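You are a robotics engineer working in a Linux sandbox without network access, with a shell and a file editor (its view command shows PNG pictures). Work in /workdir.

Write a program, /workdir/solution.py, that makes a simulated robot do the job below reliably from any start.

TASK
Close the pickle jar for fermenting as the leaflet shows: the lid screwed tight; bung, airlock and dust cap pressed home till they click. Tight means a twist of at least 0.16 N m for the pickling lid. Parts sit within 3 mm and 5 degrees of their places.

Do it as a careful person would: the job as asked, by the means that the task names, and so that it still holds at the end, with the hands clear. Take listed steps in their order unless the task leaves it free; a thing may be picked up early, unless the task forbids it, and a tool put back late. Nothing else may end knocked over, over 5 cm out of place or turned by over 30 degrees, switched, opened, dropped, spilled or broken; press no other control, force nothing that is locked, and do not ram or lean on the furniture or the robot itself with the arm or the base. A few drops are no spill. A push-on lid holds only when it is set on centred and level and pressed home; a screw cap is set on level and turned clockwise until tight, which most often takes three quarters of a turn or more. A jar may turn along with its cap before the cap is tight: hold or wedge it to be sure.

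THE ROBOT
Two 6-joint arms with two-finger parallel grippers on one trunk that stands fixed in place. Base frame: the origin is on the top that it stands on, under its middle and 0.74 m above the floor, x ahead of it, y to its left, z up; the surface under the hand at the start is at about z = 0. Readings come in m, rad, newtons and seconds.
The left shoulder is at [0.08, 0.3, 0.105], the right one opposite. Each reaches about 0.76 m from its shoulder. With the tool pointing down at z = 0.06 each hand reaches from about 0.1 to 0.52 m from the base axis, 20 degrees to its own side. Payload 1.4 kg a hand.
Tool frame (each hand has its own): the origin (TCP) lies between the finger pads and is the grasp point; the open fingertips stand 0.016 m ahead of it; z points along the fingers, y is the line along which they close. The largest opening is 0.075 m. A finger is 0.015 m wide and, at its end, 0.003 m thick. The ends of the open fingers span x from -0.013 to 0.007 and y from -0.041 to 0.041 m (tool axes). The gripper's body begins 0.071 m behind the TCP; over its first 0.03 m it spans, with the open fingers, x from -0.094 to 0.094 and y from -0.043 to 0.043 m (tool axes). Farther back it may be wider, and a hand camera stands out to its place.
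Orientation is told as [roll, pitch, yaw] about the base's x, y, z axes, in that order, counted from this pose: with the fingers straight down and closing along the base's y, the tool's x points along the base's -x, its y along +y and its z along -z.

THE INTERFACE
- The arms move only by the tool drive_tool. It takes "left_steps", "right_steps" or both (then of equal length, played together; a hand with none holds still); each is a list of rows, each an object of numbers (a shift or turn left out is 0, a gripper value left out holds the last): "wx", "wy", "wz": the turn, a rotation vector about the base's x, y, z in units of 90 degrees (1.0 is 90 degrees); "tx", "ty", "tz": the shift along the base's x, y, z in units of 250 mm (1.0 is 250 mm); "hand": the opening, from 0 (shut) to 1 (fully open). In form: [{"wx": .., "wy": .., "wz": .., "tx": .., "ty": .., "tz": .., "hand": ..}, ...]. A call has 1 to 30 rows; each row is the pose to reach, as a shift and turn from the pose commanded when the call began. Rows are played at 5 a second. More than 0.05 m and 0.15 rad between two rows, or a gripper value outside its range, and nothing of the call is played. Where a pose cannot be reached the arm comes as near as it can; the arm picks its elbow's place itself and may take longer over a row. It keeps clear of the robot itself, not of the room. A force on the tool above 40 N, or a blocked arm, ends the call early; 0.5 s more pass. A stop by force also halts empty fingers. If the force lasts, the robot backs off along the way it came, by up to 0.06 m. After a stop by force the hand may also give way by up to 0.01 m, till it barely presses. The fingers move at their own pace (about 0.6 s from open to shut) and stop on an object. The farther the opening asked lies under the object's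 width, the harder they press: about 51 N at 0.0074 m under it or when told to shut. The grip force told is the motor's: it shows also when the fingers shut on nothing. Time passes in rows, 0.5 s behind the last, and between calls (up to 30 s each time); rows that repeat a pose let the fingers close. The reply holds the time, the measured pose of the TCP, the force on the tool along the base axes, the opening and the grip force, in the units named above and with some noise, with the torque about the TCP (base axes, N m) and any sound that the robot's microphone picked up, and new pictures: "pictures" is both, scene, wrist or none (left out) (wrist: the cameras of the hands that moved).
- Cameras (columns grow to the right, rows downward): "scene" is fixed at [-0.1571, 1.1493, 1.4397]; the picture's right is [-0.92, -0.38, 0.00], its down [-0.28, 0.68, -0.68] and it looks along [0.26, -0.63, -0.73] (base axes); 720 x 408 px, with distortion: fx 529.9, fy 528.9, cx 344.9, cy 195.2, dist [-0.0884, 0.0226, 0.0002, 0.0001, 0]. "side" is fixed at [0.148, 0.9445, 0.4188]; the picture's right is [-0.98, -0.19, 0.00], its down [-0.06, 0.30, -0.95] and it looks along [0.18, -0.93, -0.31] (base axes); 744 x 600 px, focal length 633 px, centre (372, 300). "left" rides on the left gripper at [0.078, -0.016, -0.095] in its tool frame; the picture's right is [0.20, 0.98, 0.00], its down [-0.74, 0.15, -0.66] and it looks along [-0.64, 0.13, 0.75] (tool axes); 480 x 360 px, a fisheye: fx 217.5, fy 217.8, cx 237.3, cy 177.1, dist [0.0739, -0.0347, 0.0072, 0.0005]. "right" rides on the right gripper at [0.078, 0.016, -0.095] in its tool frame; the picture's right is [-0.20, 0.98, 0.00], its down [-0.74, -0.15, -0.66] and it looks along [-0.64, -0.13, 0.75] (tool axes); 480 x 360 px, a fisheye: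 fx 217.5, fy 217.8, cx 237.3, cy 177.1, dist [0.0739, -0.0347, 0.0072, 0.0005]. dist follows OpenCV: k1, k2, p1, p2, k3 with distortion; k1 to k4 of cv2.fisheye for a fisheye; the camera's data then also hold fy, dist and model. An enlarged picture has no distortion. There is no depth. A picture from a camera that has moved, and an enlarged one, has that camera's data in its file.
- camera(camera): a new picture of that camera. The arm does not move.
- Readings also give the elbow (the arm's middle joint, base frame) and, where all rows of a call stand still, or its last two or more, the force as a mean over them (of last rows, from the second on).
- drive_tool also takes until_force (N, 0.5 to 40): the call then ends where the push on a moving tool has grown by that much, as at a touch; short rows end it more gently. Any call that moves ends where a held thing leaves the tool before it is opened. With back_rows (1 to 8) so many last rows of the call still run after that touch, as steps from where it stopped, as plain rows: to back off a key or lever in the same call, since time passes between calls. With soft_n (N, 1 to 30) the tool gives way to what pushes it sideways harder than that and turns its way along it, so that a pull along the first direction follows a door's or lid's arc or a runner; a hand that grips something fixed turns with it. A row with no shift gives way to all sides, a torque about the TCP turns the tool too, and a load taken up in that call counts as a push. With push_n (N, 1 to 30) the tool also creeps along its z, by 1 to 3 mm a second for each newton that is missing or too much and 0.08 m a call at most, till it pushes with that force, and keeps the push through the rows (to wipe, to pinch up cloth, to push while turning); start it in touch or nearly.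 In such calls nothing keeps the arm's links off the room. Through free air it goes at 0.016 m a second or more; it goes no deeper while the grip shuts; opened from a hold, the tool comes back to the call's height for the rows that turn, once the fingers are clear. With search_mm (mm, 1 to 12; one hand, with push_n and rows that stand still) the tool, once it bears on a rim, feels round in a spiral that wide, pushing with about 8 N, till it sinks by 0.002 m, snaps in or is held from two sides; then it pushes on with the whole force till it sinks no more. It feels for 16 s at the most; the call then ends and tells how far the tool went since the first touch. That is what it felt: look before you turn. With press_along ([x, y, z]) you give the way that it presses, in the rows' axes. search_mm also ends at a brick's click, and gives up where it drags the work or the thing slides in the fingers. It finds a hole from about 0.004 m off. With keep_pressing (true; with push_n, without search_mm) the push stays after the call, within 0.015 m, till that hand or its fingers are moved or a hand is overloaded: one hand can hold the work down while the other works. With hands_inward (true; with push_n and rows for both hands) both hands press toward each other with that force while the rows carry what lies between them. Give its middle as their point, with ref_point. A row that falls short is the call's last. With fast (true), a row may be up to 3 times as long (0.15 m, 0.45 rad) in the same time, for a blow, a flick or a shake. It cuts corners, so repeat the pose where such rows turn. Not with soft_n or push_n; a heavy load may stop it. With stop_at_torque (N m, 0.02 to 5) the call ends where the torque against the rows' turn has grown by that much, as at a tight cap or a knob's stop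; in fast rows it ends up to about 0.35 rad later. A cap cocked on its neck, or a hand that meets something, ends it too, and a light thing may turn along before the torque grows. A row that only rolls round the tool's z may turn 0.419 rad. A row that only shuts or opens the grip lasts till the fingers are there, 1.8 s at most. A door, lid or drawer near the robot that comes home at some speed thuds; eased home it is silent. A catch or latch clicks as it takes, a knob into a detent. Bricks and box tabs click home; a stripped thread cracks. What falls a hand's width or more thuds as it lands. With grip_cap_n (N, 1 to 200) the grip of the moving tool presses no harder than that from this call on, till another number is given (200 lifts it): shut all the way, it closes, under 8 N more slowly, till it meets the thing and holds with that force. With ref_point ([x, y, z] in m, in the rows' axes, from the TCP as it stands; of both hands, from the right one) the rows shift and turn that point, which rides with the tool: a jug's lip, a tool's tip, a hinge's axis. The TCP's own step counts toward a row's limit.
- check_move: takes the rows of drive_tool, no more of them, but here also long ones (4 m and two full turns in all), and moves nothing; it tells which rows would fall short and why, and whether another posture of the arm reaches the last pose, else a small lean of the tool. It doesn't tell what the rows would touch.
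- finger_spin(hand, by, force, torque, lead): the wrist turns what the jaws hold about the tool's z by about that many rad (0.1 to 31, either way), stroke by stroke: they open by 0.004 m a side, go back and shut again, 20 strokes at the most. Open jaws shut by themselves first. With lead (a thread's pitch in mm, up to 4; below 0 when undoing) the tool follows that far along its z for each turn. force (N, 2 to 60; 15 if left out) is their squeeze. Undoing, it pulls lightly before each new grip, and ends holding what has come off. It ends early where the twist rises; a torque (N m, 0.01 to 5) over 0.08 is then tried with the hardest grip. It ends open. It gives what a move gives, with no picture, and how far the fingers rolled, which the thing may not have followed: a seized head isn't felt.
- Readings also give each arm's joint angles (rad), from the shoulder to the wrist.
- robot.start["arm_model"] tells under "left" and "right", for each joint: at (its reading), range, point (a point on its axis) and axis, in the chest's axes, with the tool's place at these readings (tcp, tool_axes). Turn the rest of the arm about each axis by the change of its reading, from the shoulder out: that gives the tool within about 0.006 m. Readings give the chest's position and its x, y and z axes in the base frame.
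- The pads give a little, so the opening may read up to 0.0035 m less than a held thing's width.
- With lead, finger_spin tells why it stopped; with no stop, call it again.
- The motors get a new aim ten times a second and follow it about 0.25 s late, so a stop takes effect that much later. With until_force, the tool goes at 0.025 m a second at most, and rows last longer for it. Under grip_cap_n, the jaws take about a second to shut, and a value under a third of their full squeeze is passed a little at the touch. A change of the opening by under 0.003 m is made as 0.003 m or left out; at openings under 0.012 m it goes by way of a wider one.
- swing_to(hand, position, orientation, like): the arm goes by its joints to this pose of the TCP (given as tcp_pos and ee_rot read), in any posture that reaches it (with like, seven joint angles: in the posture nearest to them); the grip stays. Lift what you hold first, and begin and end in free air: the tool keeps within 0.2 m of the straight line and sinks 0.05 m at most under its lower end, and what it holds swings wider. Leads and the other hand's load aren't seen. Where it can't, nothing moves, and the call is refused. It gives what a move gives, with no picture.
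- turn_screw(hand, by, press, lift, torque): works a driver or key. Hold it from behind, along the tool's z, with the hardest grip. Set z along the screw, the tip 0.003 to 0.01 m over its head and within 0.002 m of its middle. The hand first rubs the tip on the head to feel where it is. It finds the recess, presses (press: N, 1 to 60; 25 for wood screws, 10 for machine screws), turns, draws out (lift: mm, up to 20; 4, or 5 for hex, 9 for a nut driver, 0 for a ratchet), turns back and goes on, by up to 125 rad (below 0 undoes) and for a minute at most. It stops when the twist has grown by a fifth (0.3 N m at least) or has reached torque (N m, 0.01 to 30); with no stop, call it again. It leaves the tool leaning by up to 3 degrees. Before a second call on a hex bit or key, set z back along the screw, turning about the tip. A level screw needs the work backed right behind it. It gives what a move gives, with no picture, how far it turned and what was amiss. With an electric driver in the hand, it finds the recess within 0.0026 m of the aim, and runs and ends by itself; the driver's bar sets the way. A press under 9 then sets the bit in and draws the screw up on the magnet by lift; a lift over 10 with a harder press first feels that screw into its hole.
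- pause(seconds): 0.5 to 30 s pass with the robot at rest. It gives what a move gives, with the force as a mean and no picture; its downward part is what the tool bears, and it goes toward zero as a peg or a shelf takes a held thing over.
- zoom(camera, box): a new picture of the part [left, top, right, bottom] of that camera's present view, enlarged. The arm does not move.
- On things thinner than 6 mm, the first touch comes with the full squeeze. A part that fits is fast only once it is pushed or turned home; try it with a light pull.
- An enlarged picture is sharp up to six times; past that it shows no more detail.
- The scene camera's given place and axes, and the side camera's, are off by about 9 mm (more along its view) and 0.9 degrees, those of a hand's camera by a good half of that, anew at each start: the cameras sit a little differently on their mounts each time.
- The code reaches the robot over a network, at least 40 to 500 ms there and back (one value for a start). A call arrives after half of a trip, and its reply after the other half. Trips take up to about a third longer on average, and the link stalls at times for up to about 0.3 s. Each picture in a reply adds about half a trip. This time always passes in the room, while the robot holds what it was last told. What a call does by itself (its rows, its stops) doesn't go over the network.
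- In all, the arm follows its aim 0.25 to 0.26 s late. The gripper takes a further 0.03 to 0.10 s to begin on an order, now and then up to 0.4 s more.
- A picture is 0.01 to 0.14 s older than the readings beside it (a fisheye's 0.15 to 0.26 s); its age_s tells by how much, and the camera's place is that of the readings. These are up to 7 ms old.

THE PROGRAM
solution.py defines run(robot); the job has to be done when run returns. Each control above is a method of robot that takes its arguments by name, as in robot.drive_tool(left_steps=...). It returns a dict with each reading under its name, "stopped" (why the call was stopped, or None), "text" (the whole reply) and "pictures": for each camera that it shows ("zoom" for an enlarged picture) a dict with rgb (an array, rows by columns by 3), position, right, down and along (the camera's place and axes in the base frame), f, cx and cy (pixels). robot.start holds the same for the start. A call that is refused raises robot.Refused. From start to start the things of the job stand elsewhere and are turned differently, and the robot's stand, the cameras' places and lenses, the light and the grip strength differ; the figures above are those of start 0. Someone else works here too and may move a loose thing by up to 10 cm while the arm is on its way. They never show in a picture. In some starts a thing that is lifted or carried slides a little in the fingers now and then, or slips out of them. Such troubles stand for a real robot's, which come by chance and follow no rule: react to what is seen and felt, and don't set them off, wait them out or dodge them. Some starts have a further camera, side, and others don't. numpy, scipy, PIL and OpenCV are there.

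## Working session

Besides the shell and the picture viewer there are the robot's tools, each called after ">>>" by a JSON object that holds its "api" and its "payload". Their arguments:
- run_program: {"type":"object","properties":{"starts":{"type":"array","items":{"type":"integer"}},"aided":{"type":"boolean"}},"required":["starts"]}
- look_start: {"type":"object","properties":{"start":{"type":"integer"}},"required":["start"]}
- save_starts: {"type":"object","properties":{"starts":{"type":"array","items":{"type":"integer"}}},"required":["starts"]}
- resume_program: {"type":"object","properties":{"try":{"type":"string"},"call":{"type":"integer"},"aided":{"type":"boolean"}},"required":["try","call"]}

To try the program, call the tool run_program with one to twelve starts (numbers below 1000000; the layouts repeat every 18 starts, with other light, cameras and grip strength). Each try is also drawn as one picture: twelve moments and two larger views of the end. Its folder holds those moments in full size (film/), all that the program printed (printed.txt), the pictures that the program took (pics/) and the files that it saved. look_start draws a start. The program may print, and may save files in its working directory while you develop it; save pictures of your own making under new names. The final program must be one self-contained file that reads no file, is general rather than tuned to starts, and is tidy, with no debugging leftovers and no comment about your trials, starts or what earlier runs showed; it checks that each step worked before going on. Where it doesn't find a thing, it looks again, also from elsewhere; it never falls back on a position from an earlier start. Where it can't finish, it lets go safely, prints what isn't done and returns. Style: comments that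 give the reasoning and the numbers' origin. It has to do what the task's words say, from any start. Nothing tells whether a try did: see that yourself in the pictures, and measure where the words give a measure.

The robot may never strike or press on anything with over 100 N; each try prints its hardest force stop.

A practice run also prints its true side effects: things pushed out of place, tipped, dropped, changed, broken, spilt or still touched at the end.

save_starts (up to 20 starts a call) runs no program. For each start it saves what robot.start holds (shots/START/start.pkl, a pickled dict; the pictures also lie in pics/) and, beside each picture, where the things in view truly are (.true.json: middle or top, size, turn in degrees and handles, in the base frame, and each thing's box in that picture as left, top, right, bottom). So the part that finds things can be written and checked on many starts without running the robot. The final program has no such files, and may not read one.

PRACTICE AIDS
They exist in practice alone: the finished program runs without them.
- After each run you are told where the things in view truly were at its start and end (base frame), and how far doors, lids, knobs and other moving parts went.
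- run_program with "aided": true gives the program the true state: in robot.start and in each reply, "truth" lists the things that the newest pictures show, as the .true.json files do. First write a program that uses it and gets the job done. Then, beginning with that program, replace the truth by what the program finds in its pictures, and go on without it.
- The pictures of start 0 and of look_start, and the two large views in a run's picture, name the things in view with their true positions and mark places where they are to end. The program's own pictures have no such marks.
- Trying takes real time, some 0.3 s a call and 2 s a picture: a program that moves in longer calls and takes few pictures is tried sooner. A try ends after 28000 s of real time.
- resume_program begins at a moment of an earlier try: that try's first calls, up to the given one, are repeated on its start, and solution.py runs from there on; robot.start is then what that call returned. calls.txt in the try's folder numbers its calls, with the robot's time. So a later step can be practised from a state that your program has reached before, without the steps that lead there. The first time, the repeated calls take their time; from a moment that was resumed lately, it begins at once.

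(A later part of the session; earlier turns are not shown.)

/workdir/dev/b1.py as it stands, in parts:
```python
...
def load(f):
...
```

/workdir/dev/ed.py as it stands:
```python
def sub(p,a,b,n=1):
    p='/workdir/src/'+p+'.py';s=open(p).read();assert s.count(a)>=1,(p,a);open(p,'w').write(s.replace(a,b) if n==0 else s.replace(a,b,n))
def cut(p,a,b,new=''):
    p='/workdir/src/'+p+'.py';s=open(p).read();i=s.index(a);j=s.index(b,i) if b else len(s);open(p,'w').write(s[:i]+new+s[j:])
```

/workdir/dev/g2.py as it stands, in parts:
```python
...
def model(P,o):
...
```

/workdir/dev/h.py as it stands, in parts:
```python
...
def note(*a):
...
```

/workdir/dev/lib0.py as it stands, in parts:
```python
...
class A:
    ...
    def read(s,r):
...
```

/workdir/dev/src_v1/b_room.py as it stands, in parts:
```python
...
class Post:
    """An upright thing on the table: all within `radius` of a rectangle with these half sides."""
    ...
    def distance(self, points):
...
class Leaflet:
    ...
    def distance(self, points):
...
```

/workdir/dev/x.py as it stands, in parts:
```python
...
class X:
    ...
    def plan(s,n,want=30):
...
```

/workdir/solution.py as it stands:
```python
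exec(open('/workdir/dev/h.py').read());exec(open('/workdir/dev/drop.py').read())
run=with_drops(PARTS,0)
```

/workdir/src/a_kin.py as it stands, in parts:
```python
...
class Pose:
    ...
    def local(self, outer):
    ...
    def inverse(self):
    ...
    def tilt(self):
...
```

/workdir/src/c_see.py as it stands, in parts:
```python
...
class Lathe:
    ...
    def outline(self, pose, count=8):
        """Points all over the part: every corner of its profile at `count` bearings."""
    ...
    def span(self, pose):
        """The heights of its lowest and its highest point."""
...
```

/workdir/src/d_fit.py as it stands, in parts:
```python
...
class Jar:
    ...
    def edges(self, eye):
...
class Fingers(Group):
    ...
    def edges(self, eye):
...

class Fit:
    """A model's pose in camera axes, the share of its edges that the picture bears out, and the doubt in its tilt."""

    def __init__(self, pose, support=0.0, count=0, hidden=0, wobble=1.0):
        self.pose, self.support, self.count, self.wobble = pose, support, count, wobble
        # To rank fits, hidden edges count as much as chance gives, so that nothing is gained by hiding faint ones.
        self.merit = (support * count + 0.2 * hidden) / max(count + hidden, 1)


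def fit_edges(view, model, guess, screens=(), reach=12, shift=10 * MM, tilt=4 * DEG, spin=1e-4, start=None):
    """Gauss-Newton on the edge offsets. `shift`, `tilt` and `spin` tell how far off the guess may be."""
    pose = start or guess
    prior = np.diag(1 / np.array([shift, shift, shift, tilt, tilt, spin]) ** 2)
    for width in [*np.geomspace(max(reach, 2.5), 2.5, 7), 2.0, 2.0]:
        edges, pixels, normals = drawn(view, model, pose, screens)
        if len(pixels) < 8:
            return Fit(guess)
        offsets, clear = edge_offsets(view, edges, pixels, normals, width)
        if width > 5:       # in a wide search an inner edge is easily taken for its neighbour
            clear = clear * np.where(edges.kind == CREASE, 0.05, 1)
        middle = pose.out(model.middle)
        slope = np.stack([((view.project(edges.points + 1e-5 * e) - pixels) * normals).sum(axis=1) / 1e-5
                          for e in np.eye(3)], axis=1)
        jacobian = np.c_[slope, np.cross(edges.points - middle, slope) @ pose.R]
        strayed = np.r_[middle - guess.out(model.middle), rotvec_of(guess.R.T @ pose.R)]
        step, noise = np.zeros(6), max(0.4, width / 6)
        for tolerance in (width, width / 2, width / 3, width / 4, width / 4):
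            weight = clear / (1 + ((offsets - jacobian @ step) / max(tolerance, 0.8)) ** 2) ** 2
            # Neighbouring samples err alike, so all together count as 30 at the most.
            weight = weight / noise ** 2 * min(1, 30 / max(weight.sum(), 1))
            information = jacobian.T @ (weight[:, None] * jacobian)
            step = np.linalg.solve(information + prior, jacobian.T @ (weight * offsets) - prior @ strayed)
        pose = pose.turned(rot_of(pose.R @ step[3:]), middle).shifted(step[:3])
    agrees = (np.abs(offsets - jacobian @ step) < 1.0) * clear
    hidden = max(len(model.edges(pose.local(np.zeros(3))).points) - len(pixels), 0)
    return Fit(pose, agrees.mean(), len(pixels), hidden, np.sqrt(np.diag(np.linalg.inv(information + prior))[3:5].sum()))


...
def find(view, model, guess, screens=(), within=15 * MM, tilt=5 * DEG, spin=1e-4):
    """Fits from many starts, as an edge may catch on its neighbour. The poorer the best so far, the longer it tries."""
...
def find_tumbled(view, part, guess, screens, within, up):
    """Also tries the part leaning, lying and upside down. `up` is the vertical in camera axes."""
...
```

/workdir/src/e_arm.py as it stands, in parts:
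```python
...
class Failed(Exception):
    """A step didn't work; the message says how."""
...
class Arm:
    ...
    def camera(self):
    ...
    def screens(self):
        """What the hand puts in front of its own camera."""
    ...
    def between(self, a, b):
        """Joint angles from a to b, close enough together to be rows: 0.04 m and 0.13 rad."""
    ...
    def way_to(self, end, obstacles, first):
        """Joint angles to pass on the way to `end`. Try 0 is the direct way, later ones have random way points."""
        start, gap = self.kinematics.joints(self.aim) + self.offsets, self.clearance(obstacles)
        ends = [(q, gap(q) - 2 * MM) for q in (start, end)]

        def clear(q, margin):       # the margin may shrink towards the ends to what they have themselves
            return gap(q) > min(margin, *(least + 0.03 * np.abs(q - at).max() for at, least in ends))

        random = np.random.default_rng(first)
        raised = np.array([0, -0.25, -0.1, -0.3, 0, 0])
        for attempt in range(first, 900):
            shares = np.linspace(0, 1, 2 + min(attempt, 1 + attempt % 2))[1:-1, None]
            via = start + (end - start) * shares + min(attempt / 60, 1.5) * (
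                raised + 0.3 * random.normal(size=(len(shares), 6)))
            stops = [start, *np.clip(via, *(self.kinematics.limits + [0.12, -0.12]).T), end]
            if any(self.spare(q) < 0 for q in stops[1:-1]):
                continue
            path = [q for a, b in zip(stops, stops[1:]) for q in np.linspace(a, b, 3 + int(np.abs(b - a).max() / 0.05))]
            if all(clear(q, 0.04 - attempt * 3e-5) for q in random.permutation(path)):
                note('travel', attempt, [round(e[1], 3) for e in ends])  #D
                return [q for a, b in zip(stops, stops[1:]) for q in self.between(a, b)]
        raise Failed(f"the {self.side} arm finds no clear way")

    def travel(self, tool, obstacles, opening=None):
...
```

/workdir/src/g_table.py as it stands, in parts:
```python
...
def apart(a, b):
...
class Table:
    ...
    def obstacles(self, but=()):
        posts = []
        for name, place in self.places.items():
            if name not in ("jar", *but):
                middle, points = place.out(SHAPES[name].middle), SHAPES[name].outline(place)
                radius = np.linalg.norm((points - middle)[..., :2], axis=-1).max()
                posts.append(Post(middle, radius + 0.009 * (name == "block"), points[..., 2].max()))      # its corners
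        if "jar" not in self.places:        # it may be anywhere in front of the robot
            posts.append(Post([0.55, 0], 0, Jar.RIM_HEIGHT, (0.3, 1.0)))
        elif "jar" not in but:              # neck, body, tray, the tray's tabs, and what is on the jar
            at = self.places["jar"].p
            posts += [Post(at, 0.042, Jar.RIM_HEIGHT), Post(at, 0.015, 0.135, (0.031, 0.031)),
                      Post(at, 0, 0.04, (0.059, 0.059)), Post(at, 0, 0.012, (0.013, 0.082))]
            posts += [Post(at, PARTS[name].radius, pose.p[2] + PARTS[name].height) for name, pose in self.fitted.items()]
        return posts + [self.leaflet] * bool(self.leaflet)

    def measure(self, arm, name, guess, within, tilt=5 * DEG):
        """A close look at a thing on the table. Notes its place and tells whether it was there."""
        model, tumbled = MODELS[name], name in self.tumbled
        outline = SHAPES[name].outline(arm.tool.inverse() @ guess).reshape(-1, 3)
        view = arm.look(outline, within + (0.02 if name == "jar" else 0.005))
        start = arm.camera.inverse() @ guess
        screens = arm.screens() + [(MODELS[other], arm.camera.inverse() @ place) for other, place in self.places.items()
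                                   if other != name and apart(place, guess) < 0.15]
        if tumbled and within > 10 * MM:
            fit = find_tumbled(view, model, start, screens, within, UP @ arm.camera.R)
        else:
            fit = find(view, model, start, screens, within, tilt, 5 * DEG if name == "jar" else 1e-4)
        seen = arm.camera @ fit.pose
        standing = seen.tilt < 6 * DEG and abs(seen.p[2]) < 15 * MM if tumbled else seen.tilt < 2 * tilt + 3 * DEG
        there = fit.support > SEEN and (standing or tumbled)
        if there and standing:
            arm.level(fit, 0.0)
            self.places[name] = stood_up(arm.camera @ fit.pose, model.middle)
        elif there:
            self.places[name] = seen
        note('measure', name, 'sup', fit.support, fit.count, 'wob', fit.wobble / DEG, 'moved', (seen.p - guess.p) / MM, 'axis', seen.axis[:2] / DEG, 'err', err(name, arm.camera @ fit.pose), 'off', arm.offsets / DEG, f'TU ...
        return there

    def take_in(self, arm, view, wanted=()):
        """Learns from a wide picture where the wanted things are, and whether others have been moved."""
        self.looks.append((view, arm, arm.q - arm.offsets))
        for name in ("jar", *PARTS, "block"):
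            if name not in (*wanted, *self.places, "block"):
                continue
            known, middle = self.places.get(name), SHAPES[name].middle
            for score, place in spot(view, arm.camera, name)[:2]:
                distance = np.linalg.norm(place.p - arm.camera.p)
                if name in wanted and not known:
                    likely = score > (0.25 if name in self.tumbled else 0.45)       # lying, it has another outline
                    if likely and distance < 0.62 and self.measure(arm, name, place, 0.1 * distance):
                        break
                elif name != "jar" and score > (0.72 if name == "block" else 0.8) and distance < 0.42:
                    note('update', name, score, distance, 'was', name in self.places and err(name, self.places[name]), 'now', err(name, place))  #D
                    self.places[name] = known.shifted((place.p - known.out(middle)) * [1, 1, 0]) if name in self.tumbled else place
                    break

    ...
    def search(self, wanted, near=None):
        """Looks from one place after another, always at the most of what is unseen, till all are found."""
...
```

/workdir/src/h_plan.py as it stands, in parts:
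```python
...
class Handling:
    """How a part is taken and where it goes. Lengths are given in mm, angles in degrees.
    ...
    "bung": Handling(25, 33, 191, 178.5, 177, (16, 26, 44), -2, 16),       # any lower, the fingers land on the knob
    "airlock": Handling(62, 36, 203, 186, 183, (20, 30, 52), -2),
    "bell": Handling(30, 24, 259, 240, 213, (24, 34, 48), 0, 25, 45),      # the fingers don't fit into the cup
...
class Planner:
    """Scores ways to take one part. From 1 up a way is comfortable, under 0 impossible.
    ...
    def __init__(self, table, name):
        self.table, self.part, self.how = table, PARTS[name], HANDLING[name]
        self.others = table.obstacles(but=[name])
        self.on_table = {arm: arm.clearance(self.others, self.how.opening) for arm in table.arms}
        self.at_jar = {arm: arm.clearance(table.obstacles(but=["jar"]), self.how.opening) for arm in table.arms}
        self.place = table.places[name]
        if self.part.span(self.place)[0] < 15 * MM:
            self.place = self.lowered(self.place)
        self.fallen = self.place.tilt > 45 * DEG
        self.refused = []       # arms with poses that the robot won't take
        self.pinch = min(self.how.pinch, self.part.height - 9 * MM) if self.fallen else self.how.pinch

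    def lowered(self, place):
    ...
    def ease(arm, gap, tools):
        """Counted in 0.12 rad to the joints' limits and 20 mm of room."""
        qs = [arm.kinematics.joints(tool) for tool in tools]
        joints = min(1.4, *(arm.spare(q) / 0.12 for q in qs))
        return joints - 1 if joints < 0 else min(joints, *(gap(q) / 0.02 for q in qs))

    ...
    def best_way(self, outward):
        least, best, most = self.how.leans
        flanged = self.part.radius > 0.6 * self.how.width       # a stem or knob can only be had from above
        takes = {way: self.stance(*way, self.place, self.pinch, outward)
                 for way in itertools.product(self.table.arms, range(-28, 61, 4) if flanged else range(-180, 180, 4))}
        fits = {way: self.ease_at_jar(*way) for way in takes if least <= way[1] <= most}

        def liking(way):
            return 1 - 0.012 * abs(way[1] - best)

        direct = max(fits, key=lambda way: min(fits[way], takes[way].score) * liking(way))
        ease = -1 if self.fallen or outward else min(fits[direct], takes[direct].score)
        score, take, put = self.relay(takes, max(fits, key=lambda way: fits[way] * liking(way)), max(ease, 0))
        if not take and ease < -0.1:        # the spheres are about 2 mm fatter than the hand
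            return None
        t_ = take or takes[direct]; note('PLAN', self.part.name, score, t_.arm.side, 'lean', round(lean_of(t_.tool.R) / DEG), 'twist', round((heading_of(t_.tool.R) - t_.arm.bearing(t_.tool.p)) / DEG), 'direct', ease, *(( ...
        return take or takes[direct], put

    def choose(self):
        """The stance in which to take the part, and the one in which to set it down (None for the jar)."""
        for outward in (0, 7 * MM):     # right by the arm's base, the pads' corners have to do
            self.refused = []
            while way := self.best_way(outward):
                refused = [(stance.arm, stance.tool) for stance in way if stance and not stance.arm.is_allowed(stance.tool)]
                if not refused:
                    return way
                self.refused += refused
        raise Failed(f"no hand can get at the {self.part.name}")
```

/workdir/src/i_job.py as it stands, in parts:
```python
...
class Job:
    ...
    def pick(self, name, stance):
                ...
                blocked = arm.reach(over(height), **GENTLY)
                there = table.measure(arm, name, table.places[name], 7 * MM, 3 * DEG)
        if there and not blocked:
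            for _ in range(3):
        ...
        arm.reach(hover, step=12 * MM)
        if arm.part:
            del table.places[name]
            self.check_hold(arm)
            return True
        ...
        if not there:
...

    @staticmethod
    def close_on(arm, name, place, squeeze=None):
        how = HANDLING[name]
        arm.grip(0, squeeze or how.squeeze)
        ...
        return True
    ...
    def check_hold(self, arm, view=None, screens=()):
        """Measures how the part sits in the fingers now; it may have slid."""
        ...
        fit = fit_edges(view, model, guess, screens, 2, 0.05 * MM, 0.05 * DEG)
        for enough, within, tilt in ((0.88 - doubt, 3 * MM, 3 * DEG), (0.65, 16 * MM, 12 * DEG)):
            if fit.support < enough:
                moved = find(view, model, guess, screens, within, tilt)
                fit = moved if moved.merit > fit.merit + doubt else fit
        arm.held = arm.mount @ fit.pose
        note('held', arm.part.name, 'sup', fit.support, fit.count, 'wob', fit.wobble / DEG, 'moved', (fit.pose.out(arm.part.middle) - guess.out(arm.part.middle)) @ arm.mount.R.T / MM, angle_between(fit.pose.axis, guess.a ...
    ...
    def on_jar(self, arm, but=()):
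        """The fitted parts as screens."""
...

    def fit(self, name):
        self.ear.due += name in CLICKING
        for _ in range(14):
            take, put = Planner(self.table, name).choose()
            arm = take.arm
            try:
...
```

```bash
cd /workdir && cat > /tmp/e1.py <<'EOF'
exec(open('/workdir/dev/ed.py').read())
cut('d_fit','class Fit:','def fit_edges','''class Fit:
    """A model's pose in camera axes, the share of its edges that the picture bears out, and the doubt in its tilt."""

    def __init__(self, pose, support=0.0, count=0, expected=1, wobble=1.0):
        self.pose, self.support, self.count, self.wobble = pose, support, count, wobble
        # Fits are ranked by what they have beyond chance, so that nothing is gained by hiding faint edges.
        self.merit = (support - 0.2) * count / expected


''')
sub('d_fit','''    hidden = max(len(model.edges(pose.local(np.zeros(3))).points) - len(pixels), 0)
    return Fit(pose, agrees.mean(), len(pixels), hidden, np.sqrt(np.diag(np.linalg.inv(information + prior))[3:5].sum()))
''','''    wobble = np.sqrt(np.diag(np.linalg.inv(information + prior))[3:5].sum())
    return Fit(pose, agrees.mean(), len(pixels), len(model.edges(guess.local(np.zeros(3))).points), wobble)
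''')
cut('g_table','''        start = arm.camera.inverse() @ guess
''','''        if there and standing:''','''        start, screens = arm.camera.inverse() @ guess, arm.screens()
        spin = 5 * DEG if name == "jar" else 1e-4
        if tumbled and within > 10 * MM:
            fit = find_tumbled(view, model, start, screens, within, UP @ arm.camera.R)
        else:
            fit = find(view, model, start, screens, within, tilt, spin)
        if fit.support < 0.7:       # its neighbours may hide some of it
            screens += [(MODELS[other], arm.camera.inverse() @ place) for other, place in self.places.items()
                        if other != name and apart(place, guess) < 0.15]
            partly = find(view, model, fit.pose if tumbled else start, screens, within, tilt, spin)
            if partly.support > fit.support and partly.count * partly.support > 0.7 * fit.count * fit.support:
                fit = partly
        seen = arm.camera @ fit.pose
        standing = seen.tilt < 6 * DEG and abs(seen.p[2]) < 15 * MM if tumbled else seen.tilt < 2 * tilt + 3 * DEG
        there = fit.support > SEEN and (standing or tumbled and self.can_lie(model, seen))
''')
sub('g_table','''    def measure(self, arm''','''    def can_lie(self, part, place):
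        """A part rests on the table or on something low, and not within the leaflet, where its drawing puts it."""
        inside = self.leaflet and self.leaflet.distance(place.out([part.middle]))[0] < -15 * MM
        return -20 * MM < part.span(place)[0] < 55 * MM and not inside

    def measure(self, arm''')
sub('i_job','''        for enough, within, tilt in ((0.88 - doubt, 3 * MM, 3 * DEG), (0.65, 16 * MM, 12 * DEG)):
            if fit.support < enough:
                moved = find(view, model, guess, screens, within, tilt)
                fit = moved if moved.merit > fit.merit + doubt else fit
''','''        for enough, within, tilt, gain in ((0.88 - doubt, 3 * MM, 3 * DEG, 0), (0.65, 16 * MM, 12 * DEG, 0.12)):
            if fit.support < enough:
                moved = find(view, model, guess, screens, within, tilt)
                fit = moved if moved.merit > fit.merit + doubt + gain else fit
''')
sub('i_job','''        if arm.part:
            self.check_hold(arm, view, self.on_jar(arm))
''','''        # Once it is in the jar, the dark weight hardly shows against the pickles.
        if arm.part and not (part.name == "weight" and self.jar.local(place.p)[2] < Jar.RIM_HEIGHT - 10 * MM):
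            self.check_hold(arm, view, self.on_jar(arm))
''')
EOF
python /tmp/e1.py; cat dev/p2.py; grep -h "held weight" runs/028*/log.txt | cut -c1-150 | head -70
```

```text
exec(open('/workdir/dev/h.py').read())
class R:
    def check_move(s,**k): return dict(text='ok')
Dev.log=sys.stdout
rnd=np.random.default_rng(0);tilt=float(sys.argv[1])*DEG
for S in map(int,sys.argv[2:]):
    r=R();r.start=pickle.load(open(f'shots/{S}/start.pkl','rb'))
    T={NAMES[t['name']]:t for f in glob.glob(f'shots/{S}/pics/*.true.json') for t in json.load(open(f))['things']}
    job=Job(r);tb=job.table
    for n in SHAPES:
        if n in T: tb.places[n]=ORIGIN.shifted([*T[n]['centre'][:2],0])
    t=T['leaflet'];h=np.radians(t['yaw']+90);tb.leaflet=Leaflet(np.array(t['centre'][:2])-.0965*np.array([np.cos(h),np.sin(h)]),h)
    print('START',S)
    for n in PARTS:
        t0=time.time()
        if tilt: p=tb.places[n];tb.places[n]=p.turned(rot_z(rnd.uniform(0,7))@rot_y(tilt),p.out(PARTS[n].middle));p=tb.places[n];tb.places[n]=p.shifted(-PARTS[n].span(p)[0]*UP)
        try:
            if not tilt or n not in('disc','lid','ring'): Planner(tb,n).choose()
        except Failed as e: print(e)
        if time.time()-t0>5: print('   took',time.time()-t0)
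        del tb.places[n];tb.fitted[n]=ORIGIN.shifted(UP*HANDLING[n].seat)
[65] held weight sup 0.87 184 wob 0.11 moved [-0.3 -0.8 -0.6] 0.3 pinch 0.6 19.14 <weight [-165  126   79] tilt 0 yaw -9.0>
[67] held weight sup 0.88 184 wob 0.07 moved [-0. -0. -0.] 0.01 pinch 0.6 19.12 <weight [  0   3 198] tilt 1 yaw -43.0>
[69] held weight sup 0.94 184 wob 0.07 moved [0. 0. 0.] 0.01 pinch 0.6 19.13 <weight [ -2  -1 186] tilt 0 yaw -43.0>
[71] held weight sup 0.93 184 wob 0.07 moved [ 0. -0.  0.] 0.01 pinch 0.6 19.14 <weight [ -2  -2 181] tilt 0 yaw -43.0>
[73] held weight sup 0.94 184 wob 0.07 moved [0. 0. 0.] 0.0 pinch 0.6 19.15 <weight [ -1  -1 181] tilt 0 yaw -43.0>
[75] held weight sup 0.73 178 wob 0.06 moved [ 0. -0.  0.] 0.01 pinch 0.6 19.16 <weight [ -1  -1 147] tilt 0 yaw -43.0>
[77] held weight sup 0.91 119 wob 0.06 moved [ 0. -0.  0.] 0.01 pinch 0.6 19.17 <weight [ -2   0 139] tilt 0 yaw -43.0>
[56] held weight sup 0.87 182 wob 0.09 moved [-0.   0.4  0.4] 0.17 pinch 0.4 19.95 <weight [106 430  78] tilt 0 yaw -89.0>
[58] held weight sup 0.78 182 wob 0.07 moved [-0.  0. -0.] 0.01 pinch 0.4 19.93 <weight [ -7  -9 193] tilt 2 yaw -151.0>
[60] held weight sup 0.79 181 wob 0.07 moved [-0. -0.  0.] 0.0 pinch 0.4 19.92 <weight [ -2   0 185] tilt 1 yaw -149.0>
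[62] held weight sup 0.83 182 wob 0.07 moved [ 0. -0.  0.] 0.0 pinch 0.4 19.95 <weight [ -1   0 182] tilt 1 yaw -149.0>
[64] held weight sup 0.74 177 wob 0.07 moved [0. 0. 0.] 0.01 pinch 0.4 19.99 <weight [  0   1 147] tilt 0 yaw -149.0>
[66] held weight sup 0.6 148 wob 0.07 moved [ 0. -0. -0.] 0.0 pinch 0.4 20.0 <weight [  0   1 140] tilt 0 yaw -149.0>
[94] held weight sup 0.96 177 wob 0.09 moved [-0.8  0.   0. ] 0.22 pinch 0.4 19.13 <weight [-275  162   80] tilt 0 yaw -27.0>
[96] held weight sup 0.84 176 wob 0.07 moved [-0.  0. -0.] 0.02 pinch 0.4 19.11 <weight [  3   7 191] tilt 2 yaw 57.0>
[98] held weight sup 0.82 176 wob 0.07 moved [-0.  0.  0.] 0.01 pinch 0.4 19.12 <weight [ -1   1 186] tilt 1 yaw 57.0>
[100] held weight sup 0.83 176 wob 0.07 moved [-0.  0.  0.] 0.01 pinch 0.4 19.12 <weight [ -1   0 180] tilt 1 yaw 57.0>
[102] held weight sup 0.79 176 wob 0.07 moved [0. 0. 0.] 0.01 pinch 0.4 19.15 <weight [ -1   0 181] tilt 0 yaw 57.0>
[104] held weight sup 0.81 176 wob 0.07 moved [-0.  0.  0.] 0.01 pinch 0.4 19.14 <weight [ -1  -1 181] tilt 0 yaw 57.0>
[106] held weight sup 0.77 173 wob 0.07 moved [0. 0. 0.] 0.01 pinch 0.4 19.15 <weight [ -1   1 148] tilt 0 yaw 57.0>
[108] held weight sup 0.62 143 wob 0.07 moved [-0.  0. -0.] 0.01 pinch 0.4 19.14 <weight [ -1   1 140] tilt 0 yaw 57.0>
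[56] held weight sup 0.83 180 wob 0.1 moved [-1.5 -0.4  0.3] 0.13 pinch 0.4 18.52 <weight [-243   60   77] tilt 1 yaw 141.0>
[58] held weight sup 0.77 180 wob 0.07 moved [-0. -0. -0.] 0.02 pinch 0.5 18.5 <weight [  9   1 198] tilt 0 yaw 104.0>
[60] held weight sup 0.72 180 wob 0.07 moved [-0.  0.  0.] 0.01 pinch 0.4 18.5 <weight [  0  -2 186] tilt 0 yaw 105.0>
[62] held weight sup 0.7 180 wob 0.07 moved [-0.  0. -0.] 0.01 pinch 0.4 18.49 <weight [  0  -1 181] tilt 0 yaw 105.0>
[64] held weight sup 0.68 180 wob 0.07 moved [-0. -0. -0.] 0.01 pinch 0.5 18.49 <weight [  0   0 180] tilt 0 yaw 105.0>
[66] held weight sup 0.76 180 wob 0.07 moved [-0. -0.  0.] 0.01 pinch 0.5 18.49 <weight [  2   1 182] tilt 1 yaw 105.0>
[68] held weight sup 0.69 181 wob 0.07 moved [ 0. -0.  0.] 0.01 pinch 0.5 18.5 <weight [  0   0 179] tilt 0 yaw 105.0>
[70] held weight sup 0.63 168 wob 0.07 moved [ 0.  0. -0.] 0.01 pinch 0.5 18.51 <weight [  1  -1 145] tilt 0 yaw 105.0>
[72] held weight sup 0.65 114 wob 0.22 moved [-2.2 -0.2  2.4] 1.01 pinch 3.2 19.61 <weight [  0  -2 141] tilt 0 yaw 105.0>
[74] held weight sup 0.57 147 wob 0.07 moved [ 0. -0.  0.] 0.0 pinch 3.2 19.64 <weight [ -2  -3 141] tilt 0 yaw 105.0>
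[76] held weight sup 0.56 148 wob 0.07 moved [ 0. -0. -0.] 0.0 pinch 3.2 19.64 <weight [ -3  -2 142] tilt 0 yaw 105.0>
[85] held weight sup 0.66 109 wob 0.23 moved [-2.1  0.8  1.1] 0.73 pinch 2.4 21.11 <weight [ -2  -1 140] tilt 0 yaw 105.0>
[87] held weight sup 0.6 152 wob 0.07 moved [-0. -0. -0.] 0.02 pinch 2.4 21.1 <weight [ -3   0 141] tilt 0 yaw 105.0>
[89] held weight sup 0.53 151 wob 0.07 moved [0. 0. 0.] 0.0 pinch 2.4 21.11 <weight [ -3  -2 141] tilt 1 yaw 105.0>
[98] held weight sup 0.64 107 wob 0.21 moved [-2.8  0.8  1.8] 1.23 pinch 2.7 20.53 <weight [ -2  -1 139] tilt 0 yaw 105.0>
[100] held weight sup 0.6 157 wob 0.07 moved [-0. -0.  0.] 0.01 pinch 2.7 20.53 <weight [ -3  -1 142] tilt 1 yaw 105.0>
[102] held weight sup 0.57 150 wob 0.07 moved [0. 0. 0.] 0.01 pinch 2.7 20.55 <weight [ -3  -2 141] tilt 1 yaw 105.0>
[111] held weight sup 0.62 155 wob 0.19 moved [-2.9 -0.7  1.6] 1.0 pinch 3.0 21.87 <weight [  1  -2 141] tilt 0 yaw 105.0>
[113] held weight sup 0.63 112 wob 0.07 moved [-0. -0. -0.] 0.0 pinch 3.0 21.87 <weight [ -3  -2 139] tilt 1 yaw 106.0>
[122] held weight sup 0.64 149 wob 0.19 moved [-2.3 -0.7  0.8] 0.87 pinch 2.0 19.45 <weight [  0  -2 142] tilt 0 yaw 105.0>
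[124] held weight sup 0.58 151 wob 0.07 moved [ 0. -0.  0.] 0.01 pinch 2.0 19.46 <weight [ -2  -3 141] tilt 1 yaw 105.0>
[126] held weight sup 0.53 149 wob 0.07 moved [-0. -0.  0.] 0.01 pinch 2.0 19.46 <weight [ -2  -2 141] tilt 1 yaw 105.0>
[59] held weight sup 0.78 184 wob 0.11 moved [ 0.1  0.2 -0.1] 0.08 pinch 0.2 19.36 <weight [-37 242  79] tilt 0 yaw -37.0>
[61] held weight sup 0.86 184 wob 0.07 moved [-0.  0. -0.] 0.01 pinch 0.3 19.34 <weight [ -3   0 196] tilt 1 yaw -68.0>
[63] held weight sup 0.84 184 wob 0.07 moved [-0.  0.  0.] 0.01 pinch 0.3 19.34 <weight [  0   1 186] tilt 0 yaw -68.0>
[65] held weight sup 0.82 184 wob 0.07 moved [0. 0. 0.] 0.01 pinch 0.3 19.36 <weight [  0   1 180] tilt 0 yaw -68.0>
[67] held weight sup 0.82 184 wob 0.07 moved [-0.  0. -0.] 0.01 pinch 0.3 19.35 <weight [  0   1 181] tilt 0 yaw -68.0>
[69] held weight sup 0.8 184 wob 0.07 moved [0. 0. 0.] 0.0 pinch 0.3 19.37 <weight [  0   1 182] tilt 0 yaw -68.0>
[71] held weight sup 0.76 184 wob 0.07 moved [0. 0. 0.] 0.01 pinch 0.3 19.38 <weight [ -2   0 148] tilt 0 yaw -68.0>
[73] held weight sup 0.7 160 wob 0.06 moved [ 0. -0. -0.] 0.01 pinch 0.3 19.38 <weight [ -1   0 141] tilt 0 yaw -68.0>
[58] held weight sup 0.82 187 wob 0.11 moved [-0.   0.4 -0.7] 0.15 pinch 0.3 19.04 <weight [ 79 393  80] tilt 0 yaw 162.0>
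[60] held weight sup 0.87 187 wob 0.11 moved [-0.  -0.1  0. ] 0.1 pinch 0.3 19.07 <weight [-194   98   52] tilt 2 yaw 71.0>
[77] held weight sup 0.85 185 wob 0.11 moved [ 0.8 -0.8 -0.2] 0.03 pinch 0.6 18.21 <weight [-186  108   81] tilt 0 yaw 70.0>
[79] held weight sup 0.9 185 wob 0.07 moved [-0. -0. -0.] 0.01 pinch 0.6 18.2 <weight [  1  -1 200] tilt 0 yaw 36.0>
[81] held weight sup 0.86 185 wob 0.07 moved [-0. -0.  0.] 0.02 pinch 0.6 18.2 <weight [ -1  -1 185] tilt 0 yaw 36.0>
[83] held weight sup 0.89 185 wob 0.07 moved [ 0. -0.  0.] 0.01 pinch 0.6 18.22 <weight [ -1  -1 180] tilt 0 yaw 36.0>
[85] held weight sup 0.71 185 wob 0.06 moved [ 0. -0.  0.] 0.01 pinch 0.6 18.23 <weight [ -1   0 147] tilt 0 yaw 36.0>
[87] held weight sup 0.79 159 wob 0.06 moved [ 0. -0. -0.] 0.02 pinch 0.6 18.24 <weight [  0   0 141] tilt 0 yaw 36.0>
[51] held weight sup 0.78 180 wob 0.11 moved [-0.3 -0.   0.6] 0.19 pinch 0.4 20.72 <weight [-41 286  77] tilt 0 yaw -148.0>
[53] held weight sup 0.81 180 wob 0.07 moved [-0.  0. -0.] 0.02 pinch 0.4 20.69 <weight [ -2  -1 200] tilt 0 yaw -174.0>
[55] held weight sup 0.81 180 wob 0.07 moved [0. 0. 0.] 0.01 pinch 0.3 20.71 <weight [ -3  -1 186] tilt 0 yaw -174.0>
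[57] held weight sup 0.82 180 wob 0.07 moved [-0.  0.  0.] 0.01 pinch 0.3 20.71 <weight [ -2   0 182] tilt 0 yaw -174.0>
[59] held weight sup 0.84 180 wob 0.07 moved [-0.  0. -0.] 0.01 pinch 0.3 20.7 <weight [ -2   0 182] tilt 0 yaw -174.0>
[61] held weight sup 0.8 180 wob 0.07 moved [0. 0. 0.] 0.01 pinch 0.3 20.71 <weight [ -1   0 181] tilt 0 yaw -173.0>
[63] held weight sup 0.75 180 wob 0.07 moved [ 0. -0.  0.] 0.01 pinch 0.3 20.71 <weight [  0   0 148] tilt 0 yaw -173.0>
[65] held weight sup 0.66 148 wob 0.07 moved [0. 0. 0.] 0.01 pinch 0.3 20.74 <weight [ -1   0 140] tilt 0 yaw -173.0>
[63] held weight sup 0.86 180 wob 0.1 moved [-0.   1.2 -0.3] 0.12 pinch 0.6 18.79 <weight [-143  161   79] tilt 0 yaw -95.0>
[65] held weight sup 0.85 180 wob 0.07 moved [-0.  0. -0.] 0.0 pinch 0.6 18.76 <weight [ -2   4 200] tilt 1 yaw -133.0>
[67] held weight sup 0.85 180 wob 0.07 moved [-0.  0. -0.] 0.01 pinch 0.6 18.75 <weight [ -3   1 186] tilt 0 yaw -133.0>
```

```bash
cd /workdir && cat > /tmp/e2.py <<'EOF'
exec(open('/workdir/dev/ed.py').read())
sub('e_arm','''        raised = np.array([0, -0.25, -0.1, -0.3, 0, 0])
        for attempt in range(first, 900):
''','''        raised = np.array([0, -0.25, -0.1, -0.3, 0, 0])
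        ways = {}
        for attempt in range(first, 900):
            if 0 in ways or attempt > 40 + min(ways, default=attempt):      # a few more tries may give a shorter way
                break
''')
sub('e_arm','''                note('travel', attempt, [round(e[1], 3) for e in ends])  #D
                return [q for a, b in zip(stops, stops[1:]) for q in self.between(a, b)]
        raise Failed(f"the {self.side} arm finds no clear way")
''','''                ways[attempt] = [q for a, b in zip(stops, stops[1:]) for q in self.between(a, b)]
        note('travel', {k: len(w) for k, w in ways.items()}, [round(e[1], 3) for e in ends])  #D
        if not ways:
            raise Failed(f"the {self.side} arm finds no clear way")
        return min(ways.values(), key=len)
''')
sub('g_table','''            if name not in ("jar", *but):
                middle, points = place.out(SHAPES[name].middle), SHAPES[name].outline(place)
                radius = np.linalg.norm((points - middle)[..., :2], axis=-1).max()
                posts.append(Post(middle, radius + 0.009 * (name == "block"), points[..., 2].max()))      # its corners
''','''            if name == "block":
                posts.append(Post(place.p, 0.005, 0.028, (0.04, 0.04)))
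            elif name not in ("jar", *but):
                middle, points = place.out(PARTS[name].middle), PARTS[name].outline(place)
                posts.append(Post(middle, np.linalg.norm((points - middle)[..., :2], axis=-1).max(), points[..., 2].max()))
''')
sub('h_plan','''    @staticmethod
    def ease(arm, gap, tools):
''','''    def ease(self, arm, gap, tools):
''')
sub('h_plan','''*(gap(q) / 0.02 for q in qs))''','''*((gap(q) + self.grace) / 0.02 for q in qs))''')
sub('h_plan','''        self.refused = []       # arms with poses that the robot won't take
''','''        self.refused = []       # arms with poses that the robot won't take
        self.grace = 0.0        # how far the hand may reach into the room that is kept around things
''')
sub('h_plan','''        ease = -1 if self.fallen or outward else min(fits[direct], takes[direct].score)
''','''        ease = -1 if outward or self.pinch != self.how.pinch else min(fits[direct], takes[direct].score)
''')
sub('h_plan','''        for outward in (0, 7 * MM):     # right by the arm's base, the pads' corners have to do
''','''        # Right by the arm's base the pads' corners have to do, and in a crowd the hand may have to brush a neighbour.
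        for self.grace, outward in itertools.product((0, 6 * MM, 12 * MM), (0, 7 * MM)):
''')
sub('h_plan','''Handling(62, 36, 203, 186, 183, (20, 30, 52), -2)''','''Handling(62, 36, 203, 186, 183, (20, 30, 60), -2)''')
EOF
python /tmp/e2.py; python - <<'EOF'
import json,glob
for S in range(18):
    T={t['name']:t for f in glob.glob(f'/workdir/shots/{S}/pics/*.true.json') for t in json.load(open(f))['things']}
    print(S,[(n,T[n]['yaw'],T[n]['size']) for n in T if 'block' in n or 'canning' in n])
EOF
python dev/p2.py 90 0 1 2 3 | cut -c1-170
```

```text
0 [('airlock block', -90.0, [0.08, 0.08, 0.028]), ('canning jar', -101.0, [0.078, 0.074, 0.118])]
1 [('airlock block', -90.0, [0.08, 0.08, 0.028])]
2 [('airlock block', -90.0, [0.08, 0.08, 0.028]), ('canning jar', -76.0, [0.078, 0.074, 0.118])]
3 [('airlock block', -90.0, [0.08, 0.08, 0.028]), ('canning jar', -101.0, [0.078, 0.074, 0.118])]
4 [('airlock block', -90.0, [0.08, 0.08, 0.028]), ('canning jar', -101.0, [0.078, 0.074, 0.118])]
5 [('airlock block', -90.0, [0.08, 0.08, 0.028]), ('canning jar', -101.0, [0.078, 0.074, 0.118])]
6 [('airlock block', -90.0, [0.08, 0.08, 0.028]), ('canning jar', -76.0, [0.078, 0.074, 0.118])]
7 [('airlock block', -90.0, [0.08, 0.08, 0.028]), ('canning jar', -101.0, [0.078, 0.074, 0.118])]
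8 [('airlock block', -90.0, [0.08, 0.08, 0.028]), ('canning jar', -76.0, [0.078, 0.074, 0.118])]
9 [('airlock block', -90.0, [0.08, 0.08, 0.028]), ('canning jar', -101.0, [0.078, 0.074, 0.118])]
10 [('airlock block', -90.0, [0.08, 0.08, 0.028]), ('canning jar', -101.0, [0.078, 0.074, 0.118])]
11 [('airlock block', -90.0, [0.08, 0.08, 0.028]), ('canning jar', -76.0, [0.078, 0.074, 0.118])]
12 [('airlock block', -90.0, [0.08, 0.08, 0.028])]
13 [('airlock block', -90.0, [0.08, 0.08, 0.028]), ('canning jar', -101.0, [0.078, 0.074, 0.118])]
14 [('airlock block', -90.0, [0.08, 0.08, 0.028]), ('canning jar', -76.0, [0.078, 0.074, 0.118])]
15 [('airlock block', -90.0, [0.08, 0.08, 0.028]), ('canning jar', -76.0, [0.078, 0.074, 0.118])]
16 [('airlock block', -90.0, [0.08, 0.08, 0.028]), ('canning jar', -76.0, [0.078, 0.074, 0.118])]
17 [('airlock block', -90.0, [0.08, 0.08, 0.028]), ('canning jar', -76.0, [0.078, 0.074, 0.118])]
START 0
[0] PLAN weight 0.26 left lean 42 twist -82 direct -1 via [204.7 -61.2   5.9] tilt 16.45 lean -31.55
[0] PLAN bung 0.12 right lean 18 twist -42 direct -1 via [222.6 -71.4  16.5] tilt 90.0 lean 18.0
[0] PLAN airlock 0.11 right lean -10 twist 15 direct -1.76 via [270.5  46.5  17.5] tilt 90.0 lean -10.0
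[0] PLAN bell 0.13 right lean 42 twist 35 direct -1 via [171.6 -65.7   2.9] tilt 14.29 lean -33.71
[0] allowed? right -17 42 ok
[0] allowed? right -14 -34 ok
[0] PLAN cap 0.19 right lean -10 twist -44 direct -1 via [208.9 -22.1  12.9] tilt 36.56 lean 43.44
START 1
[0] PLAN weight 0.07 right lean 2 twist 21 direct -1 via [188.9  98.2  21. ] tilt 90.0 lean 2.0
[0] PLAN bung 0.02 right lean 34 twist -26 direct -1 via [196.6  -9.5  16.5] tilt 90.0 lean 34.0
[0] PLAN airlock 0.09 right lean 46 twist 1 direct -2.08 via [155.3   9.3  17.5] tilt 90.0 lean 46.0
[0] allowed? right -14 46 ok
[0] PLAN bell 0.11 right lean -18 twist -8 direct -1 via [205.9 -27.7   4.3] tilt 21.43 lean 50.57
[0] PLAN cap 0.05 right lean -18 twist -61 direct -1 via [214.  -99.8  21.7] tilt 90.0 lean -18.0
[0] allowed? right -51 -18 ok
START 2
[0] PLAN weight 0.15 left lean 46 twist 92 direct -1 via [213.4 -17.6   4.5] tilt 12.45 lean -31.55
[0] PLAN bung 0.01 right lean 2 twist 6 direct -1 via [153.9  25.5  16.5] tilt 90.0 lean 2.0
[0] PLAN airlock 0.12 right lean -10 twist 85 direct -0.28 via [111.4  40.2  17.5] tilt 90.0 lean -10.0
[0] allowed? right 16 -10 ok
[0] PLAN bell 0.12 right lean 10 twist -39 direct -1 via [187.4 -12.6  11.9] tilt 90.0 lean 10.0
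[0] PLAN cap 0.1 right lean 50 twist 57 direct -1 via [209.2 -19.4   5.7] tilt 15.2 lean -24.8
[0] allowed? right -68 50 ok
START 3
[0] PLAN weight 0.13 left lean 50 twist 62 direct -1 via [207.5 -21.2   3.1] tilt 8.45 lean -31.55
[0] allowed? left -43 50 ok
[0] PLAN bung 0.12 left lean 22 twist -8 direct -1 via [196.6   9.5  16.5] tilt 90.0 lean 22.0
[0] PLAN airlock 0.4 right lean -30 twist -110 direct 0.4
[0] PLAN bell 0.12 right lean -22 twist -59 direct -1 via [206.6 -26.3   3.6] tilt 17.43 lean 50.57
[0] PLAN cap 0.24 right lean 38 twist -31 direct -1 via [208.6 -18.9   9.9] tilt 27.2 lean -24.8
[0] allowed? right 1 38 ok
```

```bash
cd /workdir && python - <<'EOF'
import json,glob
for S in range(0,18,2):
    T={t['name']:t for f in glob.glob(f'/workdir/shots/{S}/pics/*.true.json') for t in json.load(open(f))['things']}
    print(S,[(n,T[n]['centre']) for n in T if 'canning' in n])
EOF
cat > /tmp/e3.py <<'EOF'
exec(open('/workdir/dev/ed.py').read())
sub('g_table','''                    if likely and distance < 0.62 and self.measure(arm, name, place, 0.1 * distance):
                        break
''','''                    if likely and distance < 0.62 and self.measure(arm, name, place, 0.1 * distance):
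                        if name in self.tumbled:        # how it lies is surer in a picture that it fills
                            self.measure(arm, name, self.places[name], 12 * MM)
                        break
''')
sub('i_job','''    def fit(self, name):
        self.ear.due += name in CLICKING
        for _ in range(14):
            take, put = Planner(self.table, name).choose()
''','''    def plan(self, name):
        """If a part seems out of every hand's reach, it is looked for once more: it may have been misjudged."""
        try:
            return Planner(self.table, name).choose()
        except Failed:
            note('REPLAN', name)  #D
            self.table.search([name], self.table.places.pop(name).p)
            return Planner(self.table, name).choose()

    def fit(self, name):
        self.ear.due += name in CLICKING
        for _ in range(14):
            take, put = self.plan(name)
''')
EOF
python /tmp/e3.py; python dev/build.py
```

```text
0 [('canning jar', [0.67, -0.6, 0.059])]
2 [('canning jar', [0.7, -0.59, 0.059])]
4 [('canning jar', [0.72, -0.55, 0.059])]
6 [('canning jar', [0.75, -0.54, 0.059])]
8 [('canning jar', [0.75, -0.54, 0.059])]
10 [('canning jar', [0.72, -0.55, 0.059])]
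12 []
14 [('canning jar', [0.75, -0.54, 0.059])]
16 [('canning jar', [0.75, -0.54, 0.059])]
undefined {'failure'}
unused set()
1859 lines; over 120: 20
```

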